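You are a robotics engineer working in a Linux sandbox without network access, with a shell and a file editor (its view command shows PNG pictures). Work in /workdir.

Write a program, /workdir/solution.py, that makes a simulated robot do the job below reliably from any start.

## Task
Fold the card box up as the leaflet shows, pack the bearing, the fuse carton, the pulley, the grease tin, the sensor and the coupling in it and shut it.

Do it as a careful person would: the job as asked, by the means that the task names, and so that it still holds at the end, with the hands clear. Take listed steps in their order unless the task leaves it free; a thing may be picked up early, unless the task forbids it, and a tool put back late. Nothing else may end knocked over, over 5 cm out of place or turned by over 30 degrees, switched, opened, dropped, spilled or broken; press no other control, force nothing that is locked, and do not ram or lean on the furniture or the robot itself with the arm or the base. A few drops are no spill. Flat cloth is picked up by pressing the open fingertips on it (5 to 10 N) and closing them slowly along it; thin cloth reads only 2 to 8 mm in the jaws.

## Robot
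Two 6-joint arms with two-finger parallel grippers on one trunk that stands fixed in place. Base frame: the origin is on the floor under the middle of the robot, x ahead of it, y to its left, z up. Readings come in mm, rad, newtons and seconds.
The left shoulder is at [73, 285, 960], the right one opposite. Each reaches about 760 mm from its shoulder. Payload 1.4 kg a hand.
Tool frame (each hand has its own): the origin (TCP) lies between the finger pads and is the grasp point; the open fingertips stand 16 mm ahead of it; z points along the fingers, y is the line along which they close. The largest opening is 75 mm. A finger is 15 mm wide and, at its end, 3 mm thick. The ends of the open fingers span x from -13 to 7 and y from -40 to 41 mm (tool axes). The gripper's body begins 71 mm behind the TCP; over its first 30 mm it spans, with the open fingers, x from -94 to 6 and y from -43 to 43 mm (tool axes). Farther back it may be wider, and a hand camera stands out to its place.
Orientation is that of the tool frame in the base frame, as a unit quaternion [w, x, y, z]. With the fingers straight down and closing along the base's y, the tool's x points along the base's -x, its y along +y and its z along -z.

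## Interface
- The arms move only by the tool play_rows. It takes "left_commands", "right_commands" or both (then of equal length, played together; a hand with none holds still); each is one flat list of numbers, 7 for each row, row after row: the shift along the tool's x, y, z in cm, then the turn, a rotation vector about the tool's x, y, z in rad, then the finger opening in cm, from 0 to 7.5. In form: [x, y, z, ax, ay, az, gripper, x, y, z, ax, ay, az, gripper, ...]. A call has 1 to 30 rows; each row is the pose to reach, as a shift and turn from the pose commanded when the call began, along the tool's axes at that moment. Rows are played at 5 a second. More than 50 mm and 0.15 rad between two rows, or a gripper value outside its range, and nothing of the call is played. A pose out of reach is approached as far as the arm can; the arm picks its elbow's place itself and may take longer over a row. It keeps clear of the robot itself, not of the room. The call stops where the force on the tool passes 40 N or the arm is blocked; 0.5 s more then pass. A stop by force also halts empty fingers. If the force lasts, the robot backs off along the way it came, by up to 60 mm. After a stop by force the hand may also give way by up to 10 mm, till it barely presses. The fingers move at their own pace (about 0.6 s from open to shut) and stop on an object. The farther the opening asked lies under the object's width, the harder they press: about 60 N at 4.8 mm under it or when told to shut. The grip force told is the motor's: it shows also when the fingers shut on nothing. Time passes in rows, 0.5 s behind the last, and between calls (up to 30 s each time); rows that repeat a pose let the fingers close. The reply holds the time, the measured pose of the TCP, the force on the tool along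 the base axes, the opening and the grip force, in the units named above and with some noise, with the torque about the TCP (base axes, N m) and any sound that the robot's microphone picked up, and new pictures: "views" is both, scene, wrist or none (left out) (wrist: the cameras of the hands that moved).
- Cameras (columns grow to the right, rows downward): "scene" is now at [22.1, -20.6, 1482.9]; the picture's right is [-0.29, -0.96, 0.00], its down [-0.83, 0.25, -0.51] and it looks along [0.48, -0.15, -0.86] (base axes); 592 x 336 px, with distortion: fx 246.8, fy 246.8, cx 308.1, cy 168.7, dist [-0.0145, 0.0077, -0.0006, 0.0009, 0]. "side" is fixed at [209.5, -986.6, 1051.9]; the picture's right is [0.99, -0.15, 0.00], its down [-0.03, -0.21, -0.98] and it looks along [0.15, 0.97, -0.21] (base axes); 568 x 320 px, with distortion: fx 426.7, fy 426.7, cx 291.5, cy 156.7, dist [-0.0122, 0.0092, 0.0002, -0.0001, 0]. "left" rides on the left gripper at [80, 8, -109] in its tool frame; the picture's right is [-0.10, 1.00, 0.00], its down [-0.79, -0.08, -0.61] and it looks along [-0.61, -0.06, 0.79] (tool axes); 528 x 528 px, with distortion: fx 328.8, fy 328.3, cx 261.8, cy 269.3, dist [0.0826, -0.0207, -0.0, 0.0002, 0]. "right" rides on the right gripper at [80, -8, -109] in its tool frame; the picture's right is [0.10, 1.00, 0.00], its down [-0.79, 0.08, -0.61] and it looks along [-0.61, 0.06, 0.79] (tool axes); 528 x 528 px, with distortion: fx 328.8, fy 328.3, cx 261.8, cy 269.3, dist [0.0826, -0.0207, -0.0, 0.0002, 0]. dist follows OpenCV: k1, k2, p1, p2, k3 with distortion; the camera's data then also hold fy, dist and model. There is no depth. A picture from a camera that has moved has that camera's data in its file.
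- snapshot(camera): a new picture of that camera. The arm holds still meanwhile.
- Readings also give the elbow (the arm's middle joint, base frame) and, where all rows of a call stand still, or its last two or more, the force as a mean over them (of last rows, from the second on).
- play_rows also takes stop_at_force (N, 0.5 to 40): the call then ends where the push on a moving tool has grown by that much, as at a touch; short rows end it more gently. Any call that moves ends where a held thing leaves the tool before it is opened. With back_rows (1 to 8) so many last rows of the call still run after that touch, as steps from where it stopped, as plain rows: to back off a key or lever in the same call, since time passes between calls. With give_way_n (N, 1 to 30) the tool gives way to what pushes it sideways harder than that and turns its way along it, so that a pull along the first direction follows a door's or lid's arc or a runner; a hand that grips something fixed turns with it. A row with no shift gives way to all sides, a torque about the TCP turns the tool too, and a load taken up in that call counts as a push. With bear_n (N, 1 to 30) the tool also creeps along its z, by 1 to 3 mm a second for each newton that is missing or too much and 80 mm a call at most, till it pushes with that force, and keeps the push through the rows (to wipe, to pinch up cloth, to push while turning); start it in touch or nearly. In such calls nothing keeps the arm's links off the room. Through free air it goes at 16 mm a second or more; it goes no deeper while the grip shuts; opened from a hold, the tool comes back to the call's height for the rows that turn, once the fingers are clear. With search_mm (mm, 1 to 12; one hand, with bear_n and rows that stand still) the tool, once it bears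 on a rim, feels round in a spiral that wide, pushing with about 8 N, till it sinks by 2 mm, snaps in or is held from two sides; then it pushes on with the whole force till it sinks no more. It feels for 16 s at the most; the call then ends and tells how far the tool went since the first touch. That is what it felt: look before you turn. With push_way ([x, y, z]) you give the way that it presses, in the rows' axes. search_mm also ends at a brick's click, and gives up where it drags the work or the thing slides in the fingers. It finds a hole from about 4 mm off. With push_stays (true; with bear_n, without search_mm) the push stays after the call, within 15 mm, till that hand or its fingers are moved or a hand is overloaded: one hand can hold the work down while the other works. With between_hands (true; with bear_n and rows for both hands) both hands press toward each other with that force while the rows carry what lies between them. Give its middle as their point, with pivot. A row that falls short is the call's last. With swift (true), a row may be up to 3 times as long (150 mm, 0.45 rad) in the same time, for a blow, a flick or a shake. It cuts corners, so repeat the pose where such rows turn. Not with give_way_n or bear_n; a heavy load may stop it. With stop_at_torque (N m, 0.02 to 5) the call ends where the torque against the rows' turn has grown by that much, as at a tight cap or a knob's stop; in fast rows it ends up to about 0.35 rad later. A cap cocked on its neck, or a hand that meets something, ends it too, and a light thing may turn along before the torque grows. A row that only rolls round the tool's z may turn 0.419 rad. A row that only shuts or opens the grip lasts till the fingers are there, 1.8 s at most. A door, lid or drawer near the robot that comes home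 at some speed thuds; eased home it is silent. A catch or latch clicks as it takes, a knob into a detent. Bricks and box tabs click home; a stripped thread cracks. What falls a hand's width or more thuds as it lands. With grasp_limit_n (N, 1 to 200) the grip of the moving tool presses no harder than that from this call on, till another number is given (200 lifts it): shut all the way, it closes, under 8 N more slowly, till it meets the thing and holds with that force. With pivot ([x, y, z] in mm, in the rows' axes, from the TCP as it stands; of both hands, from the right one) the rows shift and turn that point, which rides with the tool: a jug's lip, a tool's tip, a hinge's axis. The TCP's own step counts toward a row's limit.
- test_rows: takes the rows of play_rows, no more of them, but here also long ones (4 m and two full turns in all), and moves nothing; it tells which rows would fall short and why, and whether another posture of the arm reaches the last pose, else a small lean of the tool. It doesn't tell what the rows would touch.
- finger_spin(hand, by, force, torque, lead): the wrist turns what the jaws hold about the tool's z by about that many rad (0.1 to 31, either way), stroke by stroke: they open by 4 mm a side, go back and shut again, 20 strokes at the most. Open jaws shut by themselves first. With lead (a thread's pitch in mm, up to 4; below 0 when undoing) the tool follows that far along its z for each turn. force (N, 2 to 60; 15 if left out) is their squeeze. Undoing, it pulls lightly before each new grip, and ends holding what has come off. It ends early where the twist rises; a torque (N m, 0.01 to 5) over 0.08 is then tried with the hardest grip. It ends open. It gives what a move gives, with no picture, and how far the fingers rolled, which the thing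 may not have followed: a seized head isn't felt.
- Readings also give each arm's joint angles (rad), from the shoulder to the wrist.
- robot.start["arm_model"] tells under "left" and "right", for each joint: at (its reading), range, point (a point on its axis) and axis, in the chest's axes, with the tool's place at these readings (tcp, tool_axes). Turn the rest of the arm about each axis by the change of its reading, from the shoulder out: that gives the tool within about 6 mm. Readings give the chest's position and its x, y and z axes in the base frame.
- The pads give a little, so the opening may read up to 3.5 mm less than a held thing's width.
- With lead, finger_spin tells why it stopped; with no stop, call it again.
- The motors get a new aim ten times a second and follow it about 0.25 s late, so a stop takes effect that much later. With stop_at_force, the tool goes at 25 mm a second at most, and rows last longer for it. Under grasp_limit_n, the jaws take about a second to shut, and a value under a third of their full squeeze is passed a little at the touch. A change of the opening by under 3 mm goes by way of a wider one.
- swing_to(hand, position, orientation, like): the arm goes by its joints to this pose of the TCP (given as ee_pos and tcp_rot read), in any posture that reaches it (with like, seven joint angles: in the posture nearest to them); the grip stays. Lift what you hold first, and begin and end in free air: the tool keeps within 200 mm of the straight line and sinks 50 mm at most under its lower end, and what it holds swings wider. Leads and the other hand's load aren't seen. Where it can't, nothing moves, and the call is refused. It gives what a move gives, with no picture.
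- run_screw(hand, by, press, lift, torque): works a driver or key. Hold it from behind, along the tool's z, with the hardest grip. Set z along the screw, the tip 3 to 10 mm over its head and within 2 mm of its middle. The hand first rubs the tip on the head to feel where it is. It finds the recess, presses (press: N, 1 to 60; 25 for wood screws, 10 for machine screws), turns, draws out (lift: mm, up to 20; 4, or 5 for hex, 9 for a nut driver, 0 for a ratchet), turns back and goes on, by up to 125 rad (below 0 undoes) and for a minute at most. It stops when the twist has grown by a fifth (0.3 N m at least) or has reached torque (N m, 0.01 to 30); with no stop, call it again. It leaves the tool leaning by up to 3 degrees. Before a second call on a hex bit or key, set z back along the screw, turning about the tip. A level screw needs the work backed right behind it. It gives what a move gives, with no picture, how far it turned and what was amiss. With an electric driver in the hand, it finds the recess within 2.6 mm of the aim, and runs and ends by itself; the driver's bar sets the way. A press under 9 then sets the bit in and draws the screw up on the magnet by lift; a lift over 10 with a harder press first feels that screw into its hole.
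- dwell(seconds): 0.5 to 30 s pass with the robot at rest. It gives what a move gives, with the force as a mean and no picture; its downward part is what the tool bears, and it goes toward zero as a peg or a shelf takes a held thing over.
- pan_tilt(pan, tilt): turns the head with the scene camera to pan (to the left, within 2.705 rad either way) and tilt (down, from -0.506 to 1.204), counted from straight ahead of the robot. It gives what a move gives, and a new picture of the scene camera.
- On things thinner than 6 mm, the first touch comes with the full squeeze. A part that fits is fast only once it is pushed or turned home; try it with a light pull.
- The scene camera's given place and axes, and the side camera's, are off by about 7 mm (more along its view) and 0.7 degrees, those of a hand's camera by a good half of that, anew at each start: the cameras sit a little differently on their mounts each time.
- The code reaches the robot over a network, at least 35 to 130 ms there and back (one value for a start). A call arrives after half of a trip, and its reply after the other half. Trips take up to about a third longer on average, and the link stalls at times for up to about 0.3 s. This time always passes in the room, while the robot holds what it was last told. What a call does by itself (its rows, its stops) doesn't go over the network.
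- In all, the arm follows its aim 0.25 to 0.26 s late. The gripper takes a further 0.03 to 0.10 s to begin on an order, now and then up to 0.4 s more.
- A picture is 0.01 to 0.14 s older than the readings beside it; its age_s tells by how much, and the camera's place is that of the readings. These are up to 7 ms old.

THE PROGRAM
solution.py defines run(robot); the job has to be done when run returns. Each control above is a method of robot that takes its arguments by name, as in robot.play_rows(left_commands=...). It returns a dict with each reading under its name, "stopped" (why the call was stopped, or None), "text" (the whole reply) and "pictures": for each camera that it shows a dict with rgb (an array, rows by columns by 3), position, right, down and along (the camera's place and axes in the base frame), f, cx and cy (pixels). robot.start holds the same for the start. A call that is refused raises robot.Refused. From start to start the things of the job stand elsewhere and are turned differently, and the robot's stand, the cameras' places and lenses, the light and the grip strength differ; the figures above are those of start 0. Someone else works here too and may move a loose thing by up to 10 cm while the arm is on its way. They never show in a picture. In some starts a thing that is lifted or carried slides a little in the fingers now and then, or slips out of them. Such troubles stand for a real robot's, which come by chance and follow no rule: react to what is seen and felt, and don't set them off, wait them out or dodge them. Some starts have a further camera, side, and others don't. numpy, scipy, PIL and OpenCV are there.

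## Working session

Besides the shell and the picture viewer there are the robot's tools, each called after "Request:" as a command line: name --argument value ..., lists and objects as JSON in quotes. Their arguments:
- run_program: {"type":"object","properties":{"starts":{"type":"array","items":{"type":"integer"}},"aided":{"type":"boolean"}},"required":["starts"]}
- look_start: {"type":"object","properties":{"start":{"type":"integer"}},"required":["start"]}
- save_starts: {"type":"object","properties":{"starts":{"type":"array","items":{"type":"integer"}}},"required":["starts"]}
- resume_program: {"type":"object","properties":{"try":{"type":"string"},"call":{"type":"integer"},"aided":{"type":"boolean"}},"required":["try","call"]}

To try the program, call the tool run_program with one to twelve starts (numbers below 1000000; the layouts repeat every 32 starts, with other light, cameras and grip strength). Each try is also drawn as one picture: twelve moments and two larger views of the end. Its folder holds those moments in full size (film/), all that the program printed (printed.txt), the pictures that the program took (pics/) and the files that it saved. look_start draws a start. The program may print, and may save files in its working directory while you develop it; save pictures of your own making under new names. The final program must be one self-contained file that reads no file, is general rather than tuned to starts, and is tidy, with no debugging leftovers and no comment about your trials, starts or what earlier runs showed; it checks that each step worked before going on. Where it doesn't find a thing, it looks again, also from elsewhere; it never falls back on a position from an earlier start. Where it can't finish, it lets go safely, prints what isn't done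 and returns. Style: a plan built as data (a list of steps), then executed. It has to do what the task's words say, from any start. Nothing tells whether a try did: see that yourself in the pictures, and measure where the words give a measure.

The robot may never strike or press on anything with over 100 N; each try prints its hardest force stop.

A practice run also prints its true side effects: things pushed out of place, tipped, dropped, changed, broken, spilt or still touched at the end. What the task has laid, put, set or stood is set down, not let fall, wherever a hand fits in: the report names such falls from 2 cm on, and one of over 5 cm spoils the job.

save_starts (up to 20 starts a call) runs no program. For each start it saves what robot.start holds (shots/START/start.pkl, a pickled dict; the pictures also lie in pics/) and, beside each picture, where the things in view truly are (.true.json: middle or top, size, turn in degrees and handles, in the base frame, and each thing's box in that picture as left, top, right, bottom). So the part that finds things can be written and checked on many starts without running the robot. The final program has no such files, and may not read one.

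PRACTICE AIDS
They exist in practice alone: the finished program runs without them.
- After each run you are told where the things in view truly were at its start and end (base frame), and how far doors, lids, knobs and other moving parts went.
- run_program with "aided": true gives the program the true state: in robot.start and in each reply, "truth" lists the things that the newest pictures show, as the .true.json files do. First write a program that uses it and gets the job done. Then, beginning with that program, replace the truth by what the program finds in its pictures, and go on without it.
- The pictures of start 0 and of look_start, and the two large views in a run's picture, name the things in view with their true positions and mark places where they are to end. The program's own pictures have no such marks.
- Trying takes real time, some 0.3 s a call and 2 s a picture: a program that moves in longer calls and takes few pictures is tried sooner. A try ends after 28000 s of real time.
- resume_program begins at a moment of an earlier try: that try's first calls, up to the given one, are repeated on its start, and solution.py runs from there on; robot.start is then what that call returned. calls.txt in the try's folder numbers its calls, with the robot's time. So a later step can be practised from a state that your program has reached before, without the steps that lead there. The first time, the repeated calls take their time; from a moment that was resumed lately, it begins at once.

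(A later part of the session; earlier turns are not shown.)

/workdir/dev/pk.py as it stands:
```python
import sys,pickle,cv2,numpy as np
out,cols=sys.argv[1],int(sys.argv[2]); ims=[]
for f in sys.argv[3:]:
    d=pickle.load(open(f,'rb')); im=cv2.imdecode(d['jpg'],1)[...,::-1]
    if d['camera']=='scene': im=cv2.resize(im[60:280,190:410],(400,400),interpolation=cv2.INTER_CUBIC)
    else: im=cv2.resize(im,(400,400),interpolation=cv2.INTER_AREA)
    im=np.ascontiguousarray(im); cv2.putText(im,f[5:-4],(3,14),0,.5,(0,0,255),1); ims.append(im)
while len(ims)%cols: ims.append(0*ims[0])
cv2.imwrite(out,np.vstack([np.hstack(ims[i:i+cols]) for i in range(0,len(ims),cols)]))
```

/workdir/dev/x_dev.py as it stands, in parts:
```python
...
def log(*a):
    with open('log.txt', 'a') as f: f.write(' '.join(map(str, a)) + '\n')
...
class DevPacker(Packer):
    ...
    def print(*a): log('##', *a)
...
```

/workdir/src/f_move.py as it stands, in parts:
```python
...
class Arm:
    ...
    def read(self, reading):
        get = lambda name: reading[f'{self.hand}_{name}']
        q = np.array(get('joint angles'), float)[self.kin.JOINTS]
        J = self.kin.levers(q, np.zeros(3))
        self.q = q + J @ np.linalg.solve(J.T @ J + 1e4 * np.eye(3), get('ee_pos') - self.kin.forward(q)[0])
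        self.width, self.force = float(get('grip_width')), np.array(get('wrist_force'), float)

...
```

Request:
run_program --starts '[76,89,91,94,80,106,95,92,64,67,69,71]' --aided true

```text
start 76: the program ran to its end; ended at 1838 s after 777 calls; force stops 0; side effects: none; picture: runs/079_start76/film.png
truly, at the start (base frame, mm): card box middle [390.0, 109.0, 741.0], turned -87.0 degrees; bearing middle [488.0, -103.0, 752.0], turned -98.0 degrees; card box inside top [391.0, 109.0, 743.0], turned -87.0 degrees; fuse carton middle [468.0, -191.0, 753.0], turned -107.0 degrees; pulley middle [566.0, -120.0, 754.0], turned -103.0 degrees; grease tin middle [546.0, -208.0, 753.0], turned -91.0 degrees; sensor middle [643.0, -142.0, 753.0], turned -100.0 degrees; coupling middle [624.0, -226.0, 755.0], turned -103.0 degrees; card box wall top middle [261.0, 102.0, 741.0], turned to -0.0 degrees (shut 90.0, open 0.0); card box front wall middle [288.0, 104.0, 741.0], turned to -0.0 degrees (shut 90.0, open 0.0); card box inner wall middle [233.0, 101.0, 741.0], turned to 0.0 degrees (shut 90.0, open 0.0); card box right front ear middle [293.0, -12.0, 741.0], turned to -0.0 degrees (shut 90.0, open 0.0); card box right side middle [396.0, -7.0, 741.0], turned to 0.0 degrees (shut 90.0, open 0.0); card box left front ear middle [281.0, 220.0, 741.0], turned to -0.0 degrees (shut 90.0, open 0.0); card box left side middle [383.0, 225.0, 741.0], turned to 0.0 degrees (shut 90.0, open 0.0); card box back wall middle [491.0, 115.0, 741.0], turned to -0.0 degrees (shut 90.0, open 0.0)
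truly, at the end (base frame, mm): card box middle [373.0, 91.0, 741.0], turned 13.0 degrees; bearing middle [319.0, 118.0, 751.0], turned -57.0 degrees; card box inside top [372.0, 93.0, 743.0], turned 13.0 degrees; fuse carton middle [330.0, 58.0, 752.0], turned -75.0 degrees; pulley middle [362.0, 107.0, 753.0], turned -109.0 degrees; grease tin middle [400.0, 142.0, 752.0], turned -10.0 degrees; sensor middle [425.0, 76.0, 752.0], turned -76.0 degrees; coupling middle [378.0, 63.0, 754.0], turned -7.0 degrees; card box leaflet middle [562.0, 486.0, 873.0], turned -93.0 degrees
truly, parts that move: card box wall top turns from 90 (shut) to 0 (open) degrees: -0 at the start, -0 to 98.2 on the way, 81.3 at the end; card box front wall turns from 90 (shut) to 0 (open) degrees: -0 at the start, -2.1 to 90.6 on the way, 89.5 at the end; card box inner wall turns from 90 (shut) to 0 (open) degrees: 0 at the start, 0 to 109 on the way, 97.8 at the end; card box right front ear turns from 90 (shut) to 0 (open) degrees: -0 at the start, -27.9 to 142.3 on the way, 89.6 at the end; card box right side turns from 90 (shut) to 0 (open) degrees: 0 at the start, 0 to 146.3 on the way, 91.5 at the end; card box left front ear turns from 90 (shut) to 0 (open) degrees: -0 at the start, -72.4 to 139.8 on the way, 89.6 at the end; card box left side turns from 90 (shut) to 0 (open) degrees: 0 at the start, 0 to 159 on the way, 91.3 at the end; card box back wall turns from 90 (shut) to 0 (open) degrees: -0 at the start, -1.4 to 87.6 on the way, 87.6 at the end
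DONE 777 1838.3

start 89: the program ran to its end; ended at 1991 s after 810 calls; force stops 0; side effects: none; picture: runs/079_start89/film.png
truly, at the start (base frame, mm): card box middle [427.0, 244.0, 741.0], turned -104.0 degrees; bearing middle [418.0, -212.0, 752.0], turned 36.0 degrees; card box inside top [429.0, 243.0, 743.0], turned -104.0 degrees; fuse carton middle [495.0, -166.0, 753.0], turned 27.0 degrees; pulley middle [377.0, -143.0, 754.0], turned 31.0 degrees; grease tin middle [455.0, -97.0, 753.0], turned 43.0 degrees; sensor middle [340.0, -72.0, 753.0], turned 34.0 degrees; coupling middle [414.0, -28.0, 755.0], turned 31.0 degrees; card box right front ear middle [300.0, 156.0, 741.0], turned to -0.0 degrees (shut 90.0, open 0.0); card box right side middle [399.0, 131.0, 741.0], turned to 0.0 degrees (shut 90.0, open 0.0); spares tray middle [416.0, -120.0, 746.0], turned 31.0 degrees; card box front wall middle [329.0, 268.0, 741.0], turned to -0.0 degrees (shut 90.0, open 0.0); card box wall top middle [302.0, 275.0, 741.0], turned to -0.0 degrees (shut 90.0, open 0.0); card box inner wall middle [275.0, 282.0, 741.0], turned to 0.0 degrees (shut 90.0, open 0.0); card box right back ear middle [497.0, 107.0, 741.0], turned to 0.0 degrees (shut 90.0, open 0.0); card box back wall middle [525.0, 219.0, 741.0], turned to -0.0 degrees (shut 90.0, open 0.0)
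truly, at the end (base frame, mm): card box middle [430.0, 184.0, 741.0], turned 18.0 degrees; bearing middle [372.0, 212.0, 751.0], turned 88.0 degrees; card box inside top [429.0, 185.0, 743.0], turned 18.0 degrees; fuse carton middle [391.0, 146.0, 752.0], turned 108.0 degrees; pulley middle [415.0, 200.0, 753.0], turned 37.0 degrees; grease tin middle [454.0, 233.0, 752.0], turned 88.0 degrees; sensor middle [483.0, 179.0, 752.0], turned 108.0 degrees; coupling middle [437.0, 154.0, 754.0], turned 75.0 degrees; card box left back ear middle [346.0, 233.0, 766.0], turned to 89.4 degrees (shut 90.0, open 0.0); card box back wall middle [405.0, 257.0, 766.0], turned to 87.6 degrees (shut 90.0, open 0.0); card box right back ear middle [467.0, 273.0, 765.0], turned to 89.5 degrees (shut 90.0, open 0.0)
truly, parts that move: card box right front ear turns from 90 (shut) to 0 (open) degrees: -0 at the start, -42.3 to 142.8 on the way, 89.6 at the end; card box right side turns from 90 (shut) to 0 (open) degrees: 0 at the start, 0 to 150.2 on the way, 91.4 at the end; card box front wall turns from 90 (shut) to 0 (open) degrees: -0 at the start, -0 to 90.6 on the way, 89.4 at the end; card box wall top turns from 90 (shut) to 0 (open) degrees: -0 at the start, -0 to 105.9 on the way, 90.7 at the end; card box inner wall turns from 90 (shut) to 0 (open) degrees: 0 at the start, 0 to 105.4 on the way, 88.5 at the end; card box right back ear turns from 90 (shut) to 0 (open) degrees: 0 at the start, -42.3 to 149.2 on the way, 89.5 at the end; card box back wall turns from 90 (shut) to 0 (open) degrees: -0 at the start, -1.1 to 87.6 on the way, 87.6 at the end; card box left front ear turns from 90 (shut) to 0 (open) degrees: -0 at the start, -24.4 to 142.4 on the way, 89.6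 at the end
DONE 809 1990.8

start 91: the program ran to its end; ended at 2064 s after 822 calls; force stops 0; side effects: none; picture: runs/079_start91/film.png
truly, at the start (base frame, mm): card box middle [395.0, 205.0, 741.0], turned -90.0 degrees; bearing middle [381.0, -290.0, 752.0], turned 45.0 degrees; card box inside top [396.0, 205.0, 743.0], turned -90.0 degrees; fuse carton middle [450.0, -232.0, 753.0], turned 36.0 degrees; pulley middle [330.0, -228.0, 754.0], turned 40.0 degrees; grease tin middle [399.0, -171.0, 753.0], turned 52.0 degrees; sensor middle [281.0, -164.0, 753.0], turned 43.0 degrees; coupling middle [347.0, -109.0, 755.0], turned 40.0 degrees; card box right front ear middle [292.0, 89.0, 741.0], turned to -0.0 degrees (shut 90.0, open 0.0); card box right side middle [394.0, 89.0, 741.0], turned to 0.0 degrees (shut 90.0, open 0.0); spares tray middle [364.0, -199.0, 746.0], turned 40.0 degrees; card box wall top middle [266.0, 206.0, 741.0], turned to -0.0 degrees (shut 90.0, open 0.0); card box front wall middle [293.0, 205.0, 741.0], turned to -0.0 degrees (shut 90.0, open 0.0); card box inner wall middle [238.0, 206.0, 741.0], turned to -0.0 degrees (shut 90.0, open 0.0); card box right back ear middle [495.0, 88.0, 741.0], turned to 0.0 degrees (shut 90.0, open 0.0); card box back wall middle [496.0, 204.0, 741.0], turned to -0.0 degrees (shut 90.0, open 0.0)
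truly, at the end (base frame, mm): card box middle [380.0, 84.0, 741.0], turned 15.0 degrees; bearing middle [325.0, 113.0, 751.0], turned 80.0 degrees; card box inside top [379.0, 85.0, 743.0], turned 15.0 degrees; fuse carton middle [340.0, 55.0, 752.0], turned 105.0 degrees; pulley middle [371.0, 100.0, 753.0], turned 130.0 degrees; grease tin middle [408.0, 137.0, 752.0], turned -178.0 degrees; sensor middle [427.0, 81.0, 752.0], turned 104.0 degrees; coupling middle [387.0, 51.0, 754.0], turned -145.0 degrees; card box leaflet middle [496.0, 571.0, 873.0], turned -89.0 degrees
truly, parts that move: card box right front ear turns from 90 (shut) to 0 (open) degrees: -0 at the start, -31.9 to 139.9 on the way, 89.6 at the end; card box right side turns from 90 (shut) to 0 (open) degrees: 0 at the start, 0 to 147.6 on the way, 91.5 at the end; card box wall top turns from 90 (shut) to 0 (open) degrees: -0 at the start, -0 to 100.3 on the way, 86.2 at the end; card box front wall turns from 90 (shut) to 0 (open) degrees: -0 at the start, -0 to 90.6 on the way, 89.4 at the end; card box inner wall turns from 90 (shut) to 0 (open) degrees: -0 at the start, -0 to 111.1 on the way, 92.9 at the end; card box right back ear turns from 90 (shut) to 0 (open) degrees: 0 at the start, -31.8 to 149.7 on the way, 89.5 at the end; card box back wall turns from 90 (shut) to 0 (open) degrees: -0 at the start, -1.3 to 87.6 on the way, 87.6 at the end; card box left front ear turns from 90 (shut) to 0 (open) degrees: -0 at the start, -72 to 144.6 on the way, 89.6 at the end
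DONE 822 2063.8

start 94: the program ran to its end; ended at 1681 s after 675 calls; force stops 0; side effects: none; picture: runs/079_start94/film.png
truly, at the start (base frame, mm): card box middle [422.0, 59.0, 741.0], turned -92.0 degrees; bearing middle [550.0, -186.0, 752.0], turned 177.0 degrees; card box inside top [424.0, 59.0, 743.0], turned -92.0 degrees; fuse carton middle [461.0, -174.0, 753.0], turned 168.0 degrees; pulley middle [539.0, -265.0, 754.0], turned 172.0 degrees; grease tin middle [450.0, -253.0, 753.0], turned -176.0 degrees; sensor middle [524.0, -344.0, 753.0], turned 175.0 degrees; coupling middle [439.0, -332.0, 755.0], turned 172.0 degrees; card box inner wall middle [265.0, 65.0, 741.0], turned to 0.0 degrees (shut 90.0, open 0.0); card box wall top middle [293.0, 64.0, 741.0], turned to -0.0 degrees (shut 90.0, open 0.0); card box front wall middle [321.0, 63.0, 741.0], turned to -0.0 degrees (shut 90.0, open 0.0); card box right front ear middle [316.0, -53.0, 741.0], turned to -0.0 degrees (shut 90.0, open 0.0); card box left front ear middle [323.0, 179.0, 741.0], turned to -0.0 degrees (shut 90.0, open 0.0); card box right side middle [418.0, -57.0, 741.0], turned to 0.0 degrees (shut 90.0, open 0.0); card box left side middle [426.0, 176.0, 741.0], turned to 0.0 degrees (shut 90.0, open 0.0); card box back wall middle [523.0, 56.0, 741.0], turned to -0.0 degrees (shut 90.0, open 0.0)
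truly, at the end (base frame, mm): card box middle [392.0, 89.0, 741.0], turned -11.0 degrees; bearing middle [354.0, 142.0, 751.0], turned 26.0 degrees; card box inside top [393.0, 91.0, 743.0], turned -11.0 degrees; fuse carton middle [341.0, 80.0, 752.0], turned -102.0 degrees; pulley middle [392.0, 107.0, 753.0], turned 32.0 degrees; grease tin middle [443.0, 126.0, 752.0], turned -172.0 degrees; sensor middle [433.0, 60.0, 752.0], turned -102.0 degrees; coupling middle [389.0, 55.0, 754.0], turned -120.0 degrees; card box left back ear middle [344.0, 174.0, 766.0], turned to 89.4 degrees (shut 90.0, open 0.0)
truly, parts that move: card box inner wall turns from 90 (shut) to 0 (open) degrees: 0 at the start, 0 to 110.8 on the way, 94.1 at the end; card box wall top turns from 90 (shut) to 0 (open) degrees: -0 at the start, -0 to 98.4 on the way, 85 at the end; card box front wall turns from 90 (shut) to 0 (open) degrees: -0 at the start, -0 to 90.9 on the way, 89.4 at the end; card box right front ear turns from 90 (shut) to 0 (open) degrees: -0 at the start, -25.9 to 135.5 on the way, 89.6 at the end; card box left front ear turns from 90 (shut) to 0 (open) degrees: -0 at the start, -17.7 to 138.8 on the way, 89.6 at the end; card box right side turns from 90 (shut) to 0 (open) degrees: 0 at the start, 0 to 145.5 on the way, 91.5 at the end; card box left side turns from 90 (shut) to 0 (open) degrees: 0 at the start, 0 to 142.6 on the way, 89.7 at the end; card box back wall turns from 90 (shut) to 0 (open) degrees: -0 at the start, -1.3 to 87.6 on the way, 87.6 at the end
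DONE 675 1680.8

start 80: the program ran to its end; ended at 1609 s after 669 calls; force stops 0; side effects: none; picture: runs/079_start80/film.png
truly, at the start (base frame, mm): card box middle [341.0, 71.0, 741.0], turned -79.0 degrees; bearing middle [406.0, -298.0, 752.0], turned 5.0 degrees; card box inside top [342.0, 71.0, 743.0], turned -79.0 degrees; fuse carton middle [496.0, -298.0, 753.0], turned -4.0 degrees; pulley middle [406.0, -218.0, 754.0], turned 0.0 degrees; grease tin middle [496.0, -218.0, 753.0], turned 12.0 degrees; sensor middle [410.0, -138.0, 753.0], turned 3.0 degrees; coupling middle [496.0, -138.0, 755.0], turned 0.0 degrees; card box front wall middle [241.0, 52.0, 741.0], turned to -0.0 degrees (shut 90.0, open 0.0); card box wall top middle [214.0, 47.0, 741.0], turned to -0.0 degrees (shut 90.0, open 0.0); card box inner wall middle [187.0, 42.0, 741.0], turned to 0.0 degrees (shut 90.0, open 0.0); card box right front ear middle [262.0, -62.0, 741.0], turned to -0.0 degrees (shut 90.0, open 0.0); card box right side middle [362.0, -43.0, 741.0], turned to 0.0 degrees (shut 90.0, open 0.0); card box left front ear middle [218.0, 166.0, 741.0], turned to -0.0 degrees (shut 90.0, open 0.0); card box left side middle [319.0, 185.0, 741.0], turned to 0.0 degrees (shut 90.0, open 0.0); card box back wall middle [440.0, 90.0, 741.0], turned to -0.0 degrees (shut 90.0, open 0.0)
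truly, at the end (base frame, mm): card box middle [382.0, 81.0, 741.0], turned -37.0 degrees; bearing middle [367.0, 144.0, 751.0], turned 14.0 degrees; card box inside top [383.0, 82.0, 743.0], turned -37.0 degrees; fuse carton middle [330.0, 93.0, 752.0], turned 53.0 degrees; pulley middle [381.0, 103.0, 753.0], turned -152.0 degrees; grease tin middle [436.0, 91.0, 752.0], turned 30.0 degrees; sensor middle [406.0, 47.0, 752.0], turned 54.0 degrees; coupling middle [351.0, 60.0, 754.0], turned -142.0 degrees
truly, parts that move: card box front wall turns from 90 (shut) to 0 (open) degrees: -0 at the start, -0 to 90.6 on the way, 89.5 at the end; card box wall top turns from 90 (shut) to 0 (open) degrees: -0 at the start, -0 to 98.6 on the way, 82.7 at the end; card box inner wall turns from 90 (shut) to 0 (open) degrees: 0 at the start, 0 to 104.1 on the way, 96.4 at the end; card box right front ear turns from 90 (shut) to 0 (open) degrees: -0 at the start, -20.5 to 136.3 on the way, 89.6 at the end; card box right side turns from 90 (shut) to 0 (open) degrees: 0 at the start, 0 to 143.4 on the way, 91.5 at the end; card box left front ear turns from 90 (shut) to 0 (open) degrees: -0 at the start, -70.8 to 136.8 on the way, 89.6 at the end; card box left side turns from 90 (shut) to 0 (open) degrees: 0 at the start, 0 to 158.5 on the way, 91.3 at the end; card box back wall turns from 90 (shut) to 0 (open) degrees: -0 at the start, -1.2 to 87.6 on the way, 87.6 at the end
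DONE 668 1609.3

start 106: the program ran to its end; ended at 1867 s after 772 calls; force stops 0; side effects: none; picture: runs/079_start106/film.png
truly, at the start (base frame, mm): card box middle [406.0, 299.0, 741.0], turned -120.0 degrees; bearing middle [436.0, -247.0, 752.0], turned 10.0 degrees; card box inside top [407.0, 299.0, 743.0], turned -120.0 degrees; fuse carton middle [526.0, -239.0, 753.0], turned 1.0 degrees; pulley middle [430.0, -167.0, 754.0], turned 5.0 degrees; grease tin middle [520.0, -160.0, 753.0], turned 17.0 degrees; sensor middle [427.0, -87.0, 753.0], turned 8.0 degrees; coupling middle [513.0, -80.0, 755.0], turned 5.0 degrees; card box right side middle [347.0, 199.0, 741.0], turned to 0.0 degrees (shut 90.0, open 0.0); card box right back ear middle [434.0, 148.0, 741.0], turned to 0.0 degrees (shut 90.0, open 0.0); card box right front ear middle [258.0, 251.0, 741.0], turned to -0.0 degrees (shut 90.0, open 0.0); card box right lid wing middle [525.0, 107.0, 741.0], turned to 0.0 degrees (shut 90.0, open 0.0); card box back wall middle [493.0, 248.0, 741.0], turned to -0.0 degrees (shut 90.0, open 0.0); card box front wall middle [318.0, 351.0, 741.0], turned to -0.0 degrees (shut 90.0, open 0.0); card box wall top middle [294.0, 365.0, 741.0], turned to -0.0 degrees (shut 90.0, open 0.0); card box inner wall middle [271.0, 379.0, 741.0], turned to -0.0 degrees (shut 90.0, open 0.0)
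truly, at the end (base frame, mm): card box middle [430.0, 97.0, 741.0], turned 11.0 degrees; bearing middle [372.0, 130.0, 751.0], turned 62.0 degrees; card box inside top [429.0, 99.0, 743.0], turned 11.0 degrees; fuse carton middle [376.0, 65.0, 752.0], turned 101.0 degrees; pulley middle [418.0, 114.0, 753.0], turned 3.0 degrees; grease tin middle [462.0, 139.0, 752.0], turned 105.0 degrees; sensor middle [475.0, 88.0, 752.0], turned 101.0 degrees; coupling middle [431.0, 64.0, 754.0], turned 12.0 degrees
truly, parts that move: card box right side turns from 90 (shut) to 0 (open) degrees: 0 at the start, 0 to 148.1 on the way, 91.5 at the end; card box right back ear turns from 90 (shut) to 0 (open) degrees: 0 at the start, -33.9 to 143.2 on the way, 89.5 at the end; card box right front ear turns from 90 (shut) to 0 (open) degrees: -0 at the start, -33.9 to 137.8 on the way, 89.6 at the end; card box right lid wing turns from 90 (shut) to 0 (open) degrees: 0 at the start, 0 to 159.3 on the way, 93.9 at the end; card box back wall turns from 90 (shut) to 0 (open) degrees: -0 at the start, -1.3 to 87.6 on the way, 87.6 at the end; card box front wall turns from 90 (shut) to 0 (open) degrees: -0 at the start, -0 to 90.6 on the way, 89.5 at the end; card box wall top turns from 90 (shut) to 0 (open) degrees: -0 at the start, -0 to 98.3 on the way, 83.2 at the end; card box inner wall turns from 90 (shut) to 0 (open) degrees: -0 at the start, -0 to 110.4 on the way, 95.9 at the end
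DONE 771 1867.4

start 95: the program ran to its end; ended at 1685 s after 715 calls; force stops 0; side effects: none; picture: runs/079_start95/film.png
truly, at the start (base frame, mm): card box middle [316.0, 230.0, 741.0], turned -113.0 degrees; bearing middle [318.0, -159.0, 752.0], turned -46.0 degrees; card box inside top [317.0, 230.0, 743.0], turned -113.0 degrees; fuse carton middle [375.0, -229.0, 753.0], turned -55.0 degrees; pulley middle [381.0, -109.0, 754.0], turned -51.0 degrees; grease tin middle [437.0, -179.0, 753.0], turned -39.0 degrees; sensor middle [445.0, -61.0, 753.0], turned -48.0 degrees; coupling middle [499.0, -128.0, 755.0], turned -51.0 degrees; spares tray middle [409.0, -144.0, 746.0], turned -51.0 degrees; card box right side middle [269.0, 124.0, 741.0], turned to 0.0 degrees (shut 90.0, open 0.0); card box right back ear middle [362.0, 84.0, 741.0], turned to 0.0 degrees (shut 90.0, open 0.0); card box right front ear middle [175.0, 165.0, 741.0], turned to -0.0 degrees (shut 90.0, open 0.0); card box right lid wing middle [457.0, 54.0, 741.0], turned to 0.0 degrees (shut 90.0, open 0.0); card box back wall middle [408.0, 190.0, 741.0], turned to -0.0 degrees (shut 90.0, open 0.0); card box front wall middle [223.0, 271.0, 741.0], turned to -0.0 degrees (shut 90.0, open 0.0); card box wall top middle [197.0, 282.0, 741.0], turned to -0.0 degrees (shut 90.0, open 0.0)
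truly, at the end (base frame, mm): card box middle [397.0, 129.0, 741.0], turned 22.0 degrees; bearing middle [332.0, 152.0, 751.0], turned -69.0 degrees; card box inside top [397.0, 131.0, 743.0], turned 22.0 degrees; fuse carton middle [361.0, 85.0, 752.0], turned 113.0 degrees; pulley middle [382.0, 145.0, 753.0], turned 11.0 degrees; grease tin middle [418.0, 184.0, 752.0], turned 118.0 degrees; sensor middle [442.0, 129.0, 752.0], turned 112.0 degrees; coupling middle [414.0, 101.0, 754.0], turned 30.0 degrees; card box back wall middle [369.0, 201.0, 766.0], turned to 87.6 degrees (shut 90.0, open 0.0); card box left back ear middle [311.0, 173.0, 766.0], turned to 89.4 degrees (shut 90.0, open 0.0)
truly, parts that move: card box right side turns from 90 (shut) to 0 (open) degrees: 0 at the start, 0 to 156.8 on the way, 91.5 at the end; card box right back ear turns from 90 (shut) to 0 (open) degrees: 0 at the start, -65 to 150.6 on the way, 89.5 at the end; card box right front ear turns from 90 (shut) to 0 (open) degrees: -0 at the start, -65 to 142.4 on the way, 89.6 at the end; card box right lid wing turns from 90 (shut) to 0 (open) degrees: 0 at the start, 0 to 158.6 on the way, 93.6 at the end; card box back wall turns from 90 (shut) to 0 (open) degrees: -0 at the start, -1.3 to 87.6 on the way, 87.6 at the end; card box front wall turns from 90 (shut) to 0 (open) degrees: -0 at the start, -0 to 90.6 on the way, 89.4 at the end; card box wall top turns from 90 (shut) to 0 (open) degrees: -0 at the start, -0 to 106.1 on the way, 86.7 at the end; card box left front ear turns from 90 (shut) to 0 (open) degrees: -0 at the start, -28.4 to 144.9 on the way, 89.6 at the end
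DONE 715 1684.8

start 92: the program ran to its end; ended at 1741 s after 718 calls; force stops 0; side effects: none; picture: runs/079_start92/film.png
truly, at the start (base frame, mm): card box middle [348.0, 103.0, 741.0], turned 36.0 degrees; bearing middle [423.0, -221.0, 752.0], turned -141.0 degrees; card box inside top [347.0, 105.0, 743.0], turned 36.0 degrees; fuse carton middle [348.0, -271.0, 753.0], turned -150.0 degrees; pulley middle [467.0, -287.0, 754.0], turned -146.0 degrees; grease tin middle [393.0, -337.0, 753.0], turned -134.0 degrees; sensor middle [509.0, -356.0, 753.0], turned -143.0 degrees; coupling middle [437.0, -404.0, 755.0], turned -146.0 degrees; card box left side middle [254.0, 35.0, 741.0], turned to 0.0 degrees (shut 90.0, open 0.0); card box left front ear middle [315.0, -48.0, 741.0], turned to -0.0 degrees (shut 90.0, open 0.0); card box left back ear middle [195.0, 116.0, 741.0], turned to 0.0 degrees (shut 90.0, open 0.0); spares tray middle [430.0, -312.0, 746.0], turned -146.0 degrees; card box front wall middle [408.0, 21.0, 741.0], turned to -0.0 degrees (shut 90.0, open 0.0); card box back wall middle [289.0, 185.0, 741.0], turned to -0.0 degrees (shut 90.0, open 0.0); card box wall top middle [424.0, -1.0, 741.0], turned to -0.0 degrees (shut 90.0, open 0.0); card box inner wall middle [440.0, -23.0, 741.0], turned to -0.0 degrees (shut 90.0, open 0.0)
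truly, at the end (base frame, mm): card box middle [373.0, 92.0, 741.0], turned -37.0 degrees; bearing middle [359.0, 148.0, 751.0], turned -94.0 degrees; card box inside top [374.0, 93.0, 743.0], turned -37.0 degrees; fuse carton middle [324.0, 103.0, 752.0], turned -127.0 degrees; pulley middle [376.0, 110.0, 753.0], turned -96.0 degrees; grease tin middle [426.0, 97.0, 752.0], turned -24.0 degrees; sensor middle [395.0, 46.0, 752.0], turned -127.0 degrees; coupling middle [352.0, 67.0, 754.0], turned 123.0 degrees; spares tray middle [433.0, -313.0, 746.0], turned -144.0 degrees; card box left back ear middle [367.0, 189.0, 766.0], turned to 89.4 degrees (shut 90.0, open 0.0)
truly, parts that move: card box left side turns from 90 (shut) to 0 (open) degrees: 0 at the start, 0 to 145.8 on the way, 89.7 at the end; card box left front ear turns from 90 (shut) to 0 (open) degrees: -0 at the start, -26.9 to 142.4 on the way, 89.6 at the end; card box left back ear turns from 90 (shut) to 0 (open) degrees: 0 at the start, -26.8 to 146.6 on the way, 89.4 at the end; card box front wall turns from 90 (shut) to 0 (open) degrees: -0 at the start, -0 to 90.6 on the way, 89.4 at the end; card box back wall turns from 90 (shut) to 0 (open) degrees: -0 at the start, -1.2 to 87.6 on the way, 87.6 at the end; card box wall top turns from 90 (shut) to 0 (open) degrees: -0 at the start, -0 to 110.1 on the way, 83.9 at the end; card box inner wall turns from 90 (shut) to 0 (open) degrees: -0 at the start, -0 to 111.1 on the way, 95.2 at the end; card box lid flap turns from 90 (shut) to 0 (open) degrees: 0 at the start, -17.6 to 115.5 on the way, 84.7 at the end
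DONE 716 1741.1

start 64: the program ran to its end; ended at 1884 s after 744 calls; force stops 0; side effects: none; picture: runs/079_start64/film.png
truly, at the start (base frame, mm): card box middle [368.0, 74.0, 741.0], turned -23.0 degrees; bearing middle [481.0, -222.0, 752.0], turned -176.0 degrees; card box inside top [369.0, 76.0, 743.0], turned -23.0 degrees; fuse carton middle [391.0, -221.0, 753.0], turned 175.0 degrees; pulley middle [480.0, -302.0, 754.0], turned 179.0 degrees; grease tin middle [390.0, -301.0, 753.0], turned -169.0 degrees; sensor middle [475.0, -382.0, 753.0], turned -178.0 degrees; coupling middle [389.0, -381.0, 755.0], turned 179.0 degrees; card box left front ear middle [222.0, 24.0, 741.0], turned to -0.0 degrees (shut 90.0, open 0.0); card box front wall middle [329.0, -19.0, 741.0], turned to -0.0 degrees (shut 90.0, open 0.0); card box wall top middle [319.0, -45.0, 741.0], turned to -0.0 degrees (shut 90.0, open 0.0); card box inner wall middle [308.0, -70.0, 741.0], turned to -0.0 degrees (shut 90.0, open 0.0); card box left side middle [261.0, 119.0, 741.0], turned to 0.0 degrees (shut 90.0, open 0.0); card box right front ear middle [436.0, -65.0, 741.0], turned to -0.0 degrees (shut 90.0, open 0.0); spares tray middle [435.0, -301.0, 746.0], turned 179.0 degrees; card box left back ear middle [300.0, 212.0, 741.0], turned to 0.0 degrees (shut 90.0, open 0.0)
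truly, at the end (base frame, mm): card box middle [373.0, 85.0, 741.0], turned -14.0 degrees; bearing middle [336.0, 134.0, 751.0], turned -154.0 degrees; card box inside top [373.0, 87.0, 743.0], turned -14.0 degrees; fuse carton middle [319.0, 75.0, 752.0], turned -104.0 degrees; pulley middle [373.0, 100.0, 753.0], turned -143.0 degrees; grease tin middle [423.0, 113.0, 752.0], turned -167.0 degrees; sensor middle [412.0, 54.0, 752.0], turned -105.0 degrees; coupling middle [362.0, 51.0, 754.0], turned -159.0 degrees; spares tray middle [435.0, -301.0, 746.0], turned 179.0 degrees; card box left back ear middle [327.0, 171.0, 766.0], turned to 89.4 degrees (shut 90.0, open 0.0)
truly, parts that move: card box left front ear turns from 90 (shut) to 0 (open) degrees: -0 at the start, -69.3 to 140.4 on the way, 89.6 at the end; card box front wall turns from 90 (shut) to 0 (open) degrees: -0 at the start, -0 to 90.8 on the way, 89.4 at the end; card box wall top turns from 90 (shut) to 0 (open) degrees: -0 at the start, -0 to 98.4 on the way, 85.3 at the end; card box inner wall turns from 90 (shut) to 0 (open) degrees: -0 at the start, -0 to 111 on the way, 93.9 at the end; card box left side turns from 90 (shut) to 0 (open) degrees: 0 at the start, 0 to 158 on the way, 89.9 at the end; card box right front ear turns from 90 (shut) to 0 (open) degrees: -0 at the start, -12.8 to 133.6 on the way, 89.6 at the end; card box left back ear turns from 90 (shut) to 0 (open) degrees: 0 at the start, -69.3 to 142.5 on the way, 89.4 at the end; card box left lid wing turns from 90 (shut) to 0 (open) degrees: 0 at the start, 0 to 157.9 on the way, 92.8 at the end
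DONE 744 1884.3

start 67: the program ran to its end; ended at 1794 s after 724 calls; force stops 0; side effects: none; picture: runs/079_start67/film.png
truly, at the start (base frame, mm): card box middle [377.0, 257.0, 741.0], turned -95.0 degrees; bearing middle [588.0, -80.0, 752.0], turned -178.0 degrees; card box inside top [379.0, 257.0, 743.0], turned -95.0 degrees; fuse carton middle [498.0, -75.0, 753.0], turned 173.0 degrees; pulley middle [584.0, -160.0, 754.0], turned 177.0 degrees; grease tin middle [494.0, -154.0, 753.0], turned -171.0 degrees; sensor middle [575.0, -240.0, 753.0], turned 180.0 degrees; coupling middle [489.0, -234.0, 755.0], turned 177.0 degrees; card box right front ear middle [266.0, 149.0, 741.0], turned to -0.0 degrees (shut 90.0, open 0.0); card box right side middle [368.0, 141.0, 741.0], turned to 0.0 degrees (shut 90.0, open 0.0); card box front wall middle [276.0, 265.0, 741.0], turned to -0.0 degrees (shut 90.0, open 0.0); card box wall top middle [248.0, 267.0, 741.0], turned to -0.0 degrees (shut 90.0, open 0.0); card box inner wall middle [221.0, 269.0, 741.0], turned to -0.0 degrees (shut 90.0, open 0.0); card box right back ear middle [468.0, 133.0, 741.0], turned to 0.0 degrees (shut 90.0, open 0.0); card box back wall middle [478.0, 249.0, 741.0], turned to -0.0 degrees (shut 90.0, open 0.0); card box left front ear middle [284.0, 381.0, 741.0], turned to -0.0 degrees (shut 90.0, open 0.0)
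truly, at the end (base frame, mm): card box middle [405.0, 88.0, 741.0], turned 8.0 degrees; bearing middle [358.0, 128.0, 751.0], turned -100.0 degrees; card box inside top [404.0, 89.0, 743.0], turned 8.0 degrees; fuse carton middle [363.0, 60.0, 752.0], turned -82.0 degrees; pulley middle [400.0, 104.0, 753.0], turned 164.0 degrees; grease tin middle [445.0, 138.0, 752.0], turned -79.0 degrees; sensor middle [452.0, 71.0, 752.0], turned -83.0 degrees; coupling middle [413.0, 60.0, 754.0], turned -95.0 degrees
truly, parts that move: card box right front ear turns from 90 (shut) to 0 (open) degrees: -0 at the start, -21.7 to 143.5 on the way, 89.6 at the end; card box right side turns from 90 (shut) to 0 (open) degrees: 0 at the start, 0 to 143.9 on the way, 91.4 at the end; card box front wall turns from 90 (shut) to 0 (open) degrees: -0 at the start, -0 to 90.7 on the way, 89.5 at the end; card box wall top turns from 90 (shut) to 0 (open) degrees: -0 at the start, -0 to 97 on the way, 83.2 at the end; card box inner wall turns from 90 (shut) to 0 (open) degrees: -0 at the start, -0 to 110.8 on the way, 95.9 at the end; card box right back ear turns from 90 (shut) to 0 (open) degrees: 0 at the start, -21.7 to 138.1 on the way, 89.5 at the end; card box back wall turns from 90 (shut) to 0 (open) degrees: -0 at the start, -1.4 to 87.6 on the way, 87.6 at the end; card box left front ear turns from 90 (shut) to 0 (open) degrees: -0 at the start, -27.5 to 140.6 on the way, 89.6 at the end
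DONE 724 1794.4

start 69: the program ran to its end; ended at 2011 s after 777 calls; force stops 0; side effects: none; picture: runs/079_start69/film.png
truly, at the start (base frame, mm): card box middle [449.0, 126.0, 741.0], turned -83.0 degrees; bearing middle [693.0, -235.0, 752.0], turned 154.0 degrees; card box inside top [451.0, 127.0, 743.0], turned -83.0 degrees; fuse carton middle [616.0, -189.0, 753.0], turned 145.0 degrees; pulley middle [651.0, -304.0, 754.0], turned 149.0 degrees; grease tin middle [574.0, -257.0, 753.0], turned 161.0 degrees; sensor middle [606.0, -370.0, 753.0], turned 152.0 degrees; coupling middle [533.0, -325.0, 755.0], turned 149.0 degrees; card box right front ear middle [361.0, -1.0, 741.0], turned to -0.0 degrees (shut 90.0, open 0.0); card box inner wall middle [294.0, 108.0, 741.0], turned to 0.0 degrees (shut 90.0, open 0.0); card box wall top middle [321.0, 112.0, 741.0], turned to -0.0 degrees (shut 90.0, open 0.0); card box front wall middle [349.0, 115.0, 741.0], turned to -0.0 degrees (shut 90.0, open 0.0); card box right side middle [463.0, 11.0, 741.0], turned to 0.0 degrees (shut 90.0, open 0.0); card box left front ear middle [334.0, 230.0, 741.0], turned to -0.0 degrees (shut 90.0, open 0.0); card box left side middle [436.0, 242.0, 741.0], turned to 0.0 degrees (shut 90.0, open 0.0); card box right back ear middle [563.0, 23.0, 741.0], turned to 0.0 degrees (shut 90.0, open 0.0)
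truly, at the end (base frame, mm): card box middle [400.0, 41.0, 741.0], turned 14.0 degrees; bearing middle [353.0, 64.0, 751.0], turned -92.0 degrees; card box inside top [400.0, 43.0, 743.0], turned 14.0 degrees; fuse carton middle [361.0, 8.0, 752.0], turned -76.0 degrees; pulley middle [651.0, -304.0, 754.0], turned 149.0 degrees; grease tin middle [574.0, -257.0, 753.0], turned 161.0 degrees; sensor middle [606.0, -370.0, 753.0], turned 152.0 degrees; coupling middle [533.0, -325.0, 755.0], turned 149.0 degrees; card box lid flap middle [346.0, 255.0, 881.0], turned to 68.2 degrees (shut 90.0, open 0.0); card box left lid wing middle [278.0, 176.0, 834.0], turned to 94.6 degrees (shut 90.0, open 0.0); card box lid middle [358.0, 207.0, 817.0], turned to -0.2 degrees (shut 90.0, open 0.0); card box right lid wing middle [443.0, 219.0, 834.0], turned to 94.4 degrees (shut 90.0, open 0.0)
truly, parts that move: card box right front ear turns from 90 (shut) to 0 (open) degrees: -0 at the start, -13.2 to 137.7 on the way, 89.6 at the end; card box inner wall turns from 90 (shut) to 0 (open) degrees: 0 at the start, 0 to 111.1 on the way, 98.3 at the end; card box wall top turns from 90 (shut) to 0 (open) degrees: -0 at the start, -0 to 98.1 on the way, 80.7 at the end; card box front wall turns from 90 (shut) to 0 (open) degrees: -0 at the start, -0 to 90.6 on the way, 89.5 at the end; card box right side turns from 90 (shut) to 0 (open) degrees: 0 at the start, 0 to 141 on the way, 91.5 at the end; card box left front ear turns from 90 (shut) to 0 (open) degrees: -0 at the start, -27.9 to 135.7 on the way, 89.6 at the end; card box left side turns from 90 (shut) to 0 (open) degrees: 0 at the start, 0 to 146.8 on the way, 90 at the end; card box right back ear turns from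 90 (shut) to 0 (open) degrees: 0 at the start, -13.2 to 145.5 on the way, 87.9 at the end
FAILED could not pack the fuse carton 777 2011.1

start 71: the program ran to its end; ended at 2050 s after 883 calls; force stops 0; side effects: none; picture: runs/079_start71/film.png
truly, at the start (base frame, mm): card box middle [281.0, 185.0, 741.0], turned -93.0 degrees; bearing middle [522.0, -120.0, 752.0], turned -165.0 degrees; card box inside top [283.0, 185.0, 743.0], turned -93.0 degrees; fuse carton middle [433.0, -135.0, 753.0], turned -174.0 degrees; pulley middle [536.0, -199.0, 754.0], turned -170.0 degrees; grease tin middle [447.0, -214.0, 753.0], turned -158.0 degrees; sensor middle [545.0, -279.0, 753.0], turned -167.0 degrees; coupling middle [461.0, -293.0, 755.0], turned -170.0 degrees; card box right side middle [276.0, 69.0, 741.0], turned to 0.0 degrees (shut 90.0, open 0.0); card box right front ear middle [174.0, 74.0, 741.0], turned to -0.0 degrees (shut 90.0, open 0.0); card box right back ear middle [377.0, 65.0, 741.0], turned to 0.0 degrees (shut 90.0, open 0.0); spares tray middle [491.0, -206.0, 746.0], turned -170.0 degrees; card box front wall middle [180.0, 190.0, 741.0], turned to -0.0 degrees (shut 90.0, open 0.0); card box back wall middle [383.0, 181.0, 741.0], turned to -0.0 degrees (shut 90.0, open 0.0); card box wall top middle [152.0, 191.0, 741.0], turned to -0.0 degrees (shut 90.0, open 0.0); card box right lid wing middle [477.0, 71.0, 741.0], turned to 0.0 degrees (shut 90.0, open 0.0)
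truly, at the end (base frame, mm): card box middle [394.0, 110.0, 741.0], turned -5.0 degrees; bearing middle [343.0, 154.0, 751.0], turned 27.0 degrees; card box inside top [394.0, 112.0, 743.0], turned -5.0 degrees; fuse carton middle [342.0, 95.0, 752.0], turned -95.0 degrees; pulley middle [387.0, 127.0, 753.0], turned -140.0 degrees; grease tin middle [435.0, 148.0, 752.0], turned -146.0 degrees; sensor middle [434.0, 79.0, 752.0], turned -95.0 degrees; coupling middle [396.0, 80.0, 754.0], turned -40.0 degrees; card box leaflet middle [538.0, 583.0, 873.0], turned -89.0 degrees; card box left back ear middle [336.0, 189.0, 766.0], turned to 89.4 degrees (shut 90.0, open 0.0)
truly, parts that move: card box right side turns from 90 (shut) to 0 (open) degrees: 0 at the start, 0 to 148 on the way, 91.4 at the end; card box right front ear turns from 90 (shut) to 0 (open) degrees: -0 at the start, -33.6 to 138.9 on the way, 89.6 at the end; card box right back ear turns from 90 (shut) to 0 (open) degrees: 0 at the start, -33.5 to 150 on the way, 89.5 at the end; card box front wall turns from 90 (shut) to 0 (open) degrees: -0 at the start, -0 to 90.6 on the way, 89.4 at the end; card box back wall turns from 90 (shut) to 0 (open) degrees: -0 at the start, -1.4 to 87.6 on the way, 87.6 at the end; card box wall top turns from 90 (shut) to 0 (open) degrees: -0 at the start, -0 to 101.5 on the way, 89.4 at the end; card box right lid wing turns from 90 (shut) to 0 (open) degrees: 0 at the start, 0 to 158.9 on the way, 92.4 at the end; card box left front ear turns from 90 (shut) to 0 (open) degrees: -0 at the start, -69 to 142.2 on the way, 89.6 at the end
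DONE 882 2049.9
```

```bash
cd /workdir; grep -h -A400 "== pack the bearing" runs/079_start69/log.txt | grep -v "settle\|transfer" | cut -c1-200 | sed -E 's/(side_.|ear_..|front|top|inner|wing_.):[0-9-]+(\([0-9-]+\))? //g' | head -60
```

```text
== pack the bearing
> 602 left p [0 -73 86] z [26 0 -97] x [-97 0 -26]
   glance 606 left [-2.  -0.3  0.1]
  607 carry at [0 -73 33] err [0 0 1] felt [0 0 0] w 8.7 box [431 86 742 14 0]
  608 carry at [-42 -108 33] err [-2 1 0] felt [0 0 1] w 8.7 box [400 41 742 14 1]
  609 carry at [-42 -106 83] err [-2 4 -5] felt [0 0 3] w 29.7 box [400 41 741 14 0]
  station [432 85 14]4.7 [402 85 14]4.7 [387 85 -8]3.4 [402 130 14]4.7 [402 40 14]2.8 5 10.2s
## pack the bearing: the box had to be slid to a better place
SURVEY 612 t 1477 cpu 225 [402 44 14] [2.1 2.8 0.4] back:40 tuck:66(68) lying 6 packed 0
== pack the bearing
  station [402 44 14]2.9 1 2.3s
   glance 622 right [-0.7 -0.5  0. ]
SURVEY 630 t 1511 cpu 230 [402 44 14] [2.5 2.9 0.5] back:40 tuck:66(68) lying 5 packed 1
== pack the fuse carton
  station [402 44 14]2.4 1 1.7s
   glance 640 right [-1.1 -1.   0. ]
## pack the fuse carton: the fuse carton is not where it should be
SURVEY 647 t 1549 cpu 241 [403 44 14] [2.5 2.8 0.5] back:40 tuck:65(68) lying 5 packed 1
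== pack the fuse carton
  station [403 44 14]2.4 1 1.8s
## pack the fuse carton: the fuse carton is not where it should be
SURVEY 655 t 1572 cpu 251 [402 44 14] [2.3 2.9 0.5] back:40(39) tuck:65(68) lying 5 packed 1
== pack the fuse carton
  station [402 44 14]2.4 1 1.9s
## pack the fuse carton: the fuse carton is not where it should be
SURVEY 661 t 1593 cpu 261 [402 44 14] [2.3 3.  0.5] back:40 tuck:65(68) lying 5 packed 1
== pack the fuse carton
  station [402 44 14]2.4 1 1.5s
## pack the fuse carton: the fuse carton is not where it should be
SURVEY 667 t 1612 cpu 270 [402 44 14] [2.4 3.  0.5] back:40 tuck:65(68) lying 5 packed 1
== pack the fuse carton
  station [402 44 14]2.4 1 1.8s
## pack the fuse carton: the fuse carton is not where it should be
SURVEY 672 t 1631 cpu 279 [402 44 14] [2.2 3.  0.5] back:40 tuck:65(68) lying 5 packed 1
== pack the fuse carton
  station [402 44 14]2.4 1 1.4s
## pack the fuse carton: the fuse carton is not where it should be
SURVEY 677 t 1649 cpu 288 [402 44 14] [2.3 2.8 0.5] back:40 tuck:65(68) lying 5 packed 1
== pack the fuse carton
  station [402 44 14]2.4 1 1.4s
## pack the fuse carton: the fuse carton is not where it should be
SURVEY 682 t 1668 cpu 298 [402 44 15] [2.2 2.9 0.5] back:40 tuck:65(68) lying 5 packed 1
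== pack the fuse carton
  station [402 44 15]2.4 1 1.8s
## pack the fuse carton: the fuse carton is not where it should be
SURVEY 687 t 1686 cpu 307 [402 44 14] [2.3 2.9 0.5] back:40 tuck:65(68) lying 5 packed 1
== pack the fuse carton
  station [402 44 14]2.4 1 1.9s
## pack the fuse carton: the fuse carton is not where it should be
SURVEY 693 t 1706 cpu 317 [402 44 15] [2.2 2.8 0.5] back:40 tuck:64(68) lying 5 packed 1
== pack the fuse carton
  station [402 44 15]2.4 1 2.0s
## pack the fuse carton: the fuse carton is not where it should be
SURVEY 699 t 1727 cpu 326 [402 44 14] [2.2 2.8 0.5] back:40 tuck:64(68) lying 5 packed 1
== pack the fuse carton
  station [402 44 14]2.4 1 2.0s
## pack the fuse carton: the fuse carton is not where it should be
SURVEY 705 t 1748 cpu 337 [402 44 15] [2.2 2.8 0.5] back:40 tuck:64(68) lying 5 packed 1
== pack the fuse carton
  station [402 44 15]2.4 1 2.0s
```

```bash
cd /workdir; for d in runs/079_*; do echo "${d#runs/079_start}: $(python3 - <<EOF
import re,collections
L=open('$d/log.txt').read().split('== ')[1:]
c=collections.Counter(); out=[]
for b in L:
    name=b.split('\n')[0]; m=re.findall(r'## [^:]*: (.*)',b)
    if any('slid to' in x for x in m): c['slide']+=1; continue
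    c[name]+=1; out+=[name+' #'+x[:50] for x in m]
print({k:v for k,v in c.items() if v>1 or 'anew' in k or 'clear' in k or 'upright' in k}, out if len(out)<8 else out[:3])
EOF
) $(grep 'press_lid' $d/log.txt | sed -n 1p | sed -E 's/.*err (\[[^]]*\]).*/\1/') $(grep SURVEY $d/log.txt | tail -1 | grep -o 'back:.* lid:[^ ]*')"; done
```

```text
106: {'slide': 9, 'set the left side upright': 1, 'move the parts clear of the wings': 1} [] [-6 1 -6] back:89(88) lid:89(95)
64: {'slide': 9, 'fold the front left ear in': 2, 'set the right side upright': 1, 'pack the pulley': 2} ['pack the pulley #the pulley was missed'] [-3 -1 -7] back:89(88) lid:88(95)
67: {'slide': 8, 'set the left side upright': 1} [] [-5 1 -6] back:79(88) lid:99(95)
69: {'slide': 9, 'lift the right side': 2, 'set the right side upright': 1, 'set the left side upright': 1, 'pack the fuse carton': 24} ['pack the fuse carton #the fuse carton is not where it should be', 'pack the fuse carton #the fuse carton is not where it should be', 'pack the fuse carton #the fuse carton is not where it should be']  
71: {'lift the right side': 2, 'slide': 6, 'lift the left side': 2, 'fold the front left ear in': 2, 'set the right side upright': 1, 'shut the lid': 4} ['shut the lid #the right hand cannot reach', 'shut the lid #the right hand cannot reach', 'shut the lid #the right hand cannot reach'] [0 -2 -8] back:89(88) lid:91(95)
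76: {'slide': 8, 'fold the front left ear in': 2, 'pack the pulley': 2, 'pack the sensor': 3} ['pack the pulley #the pulley does not lie still', 'pack the sensor #the sensor is not where it should be'] [-3 1 -8] back:83(88) lid:94(95)
80: {'slide': 7} [] [-3 -2 -7] back:89(88) lid:92(95)
89: {'slide': 9, 'lift the left side': 2, 'pack the sensor': 2, 'shut the lid': 2} ['pack the sensor #the sensor is not where it should be', 'shut the lid #stopped in row 2 (right hand): the arm was blocked'] [1 -2 -7] back:88(88) lid:91(95)
91: {'slide': 8, 'fold the front left ear in': 5, 'set the right side upright': 1} [] [-1 -3 -6] back:88(88) lid:89(95)
92: {'lift the right side': 2, 'slide': 7} [] [-2 -4 -7] back:89(88) lid:88(95)
94: {'lift the right side': 2, 'set the right side upright': 1, 'set the left side upright': 1, 'slide': 4} [] [-3 -3 -6] back:88(88) lid:92(95)
95: {'slide': 7} [] [-5 0 -6] back:88(88) lid:91(95)
```

```bash
cd /workdir; ls runs/079_start69/p6[45]*; python3 dev/pk.py /tmp/a.png 3 runs/079_start69/p64[3-9]*.pkl runs/079_start69/p65[0-5]*.pkl | tail -1; grep -A22 "== pack the fuse" runs/079_start69/log.txt | grep -v settle | head -22 | cut -c1-150
```

```text
runs/079_start69/p640_right.pkl
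runs/079_start69/p644_right.pkl
runs/079_start69/p647_scene.pkl
runs/079_start69/p649_right.pkl
runs/079_start69/p655_scene.pkl
runs/079_start69/p657_right.pkl
== pack the fuse carton
  station [402 44 14]2.4 1 1.7s
  633 transfer right at [151 -285 27] err [-2 0 1] z [36 -44 -82] w 63.7
  636 transfer right at [154 -284 13] err [1 1 1] z [36 -44 -82] w 63.7
  637 transfer right at [155 -283 11] err [2 2 -1] z [36 -44 -82] w 33.4
  638 transfer right at [154 -284 49] err [1 0 -3] z [36 -44 -82] w 33.4
   glance 640 right [-1.1 -1.   0. ]
  641 transfer right at [-48 -17 37] err [-2 1 0] z [0 57 -82] w 33.4
  642 transfer right at [-48 -16 9] err [-2 2 2] z [0 57 -82] w 33.4
  643 transfer right at [-48 -17 98] err [-2 1 -2] z [0 57 -82] w 74.8
## pack the fuse carton: the fuse carton is not where it should be
SURVEY 647 t 1549 cpu 241 [403 44 14] [2.5 2.8 0.5] ear_br:87 ear_bl:84 back:40 wing_r:95(94) wing_l:97(95) tuck:65(68) lying 5 packed 1
== pack the fuse carton
  station [403 44 14]2.4 1 1.8s
## pack the fuse carton: the fuse carton is not where it should be
SURVEY 655 t 1572 cpu 251 [402 44 14] [2.3 2.9 0.5] ear_br:87 ear_bl:84(86) back:40(39) wing_r:95(94) wing_l:97(95) tuck:65(68) lying 5 packed 1
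== pack the fuse carton
  station [402 44 14]2.4 1 1.9s
## pack the fuse carton: the fuse carton is not where it should be
SURVEY 661 t 1593 cpu 261 [402 44 14] [2.3 3.  0.5] ear_br:86 ear_bl:85 back:40 wing_r:95(94) wing_l:98(95) tuck:65(68) lying 5 packed 1
== pack the fuse carton
  station [402 44 14]2.4 1 1.5s
```

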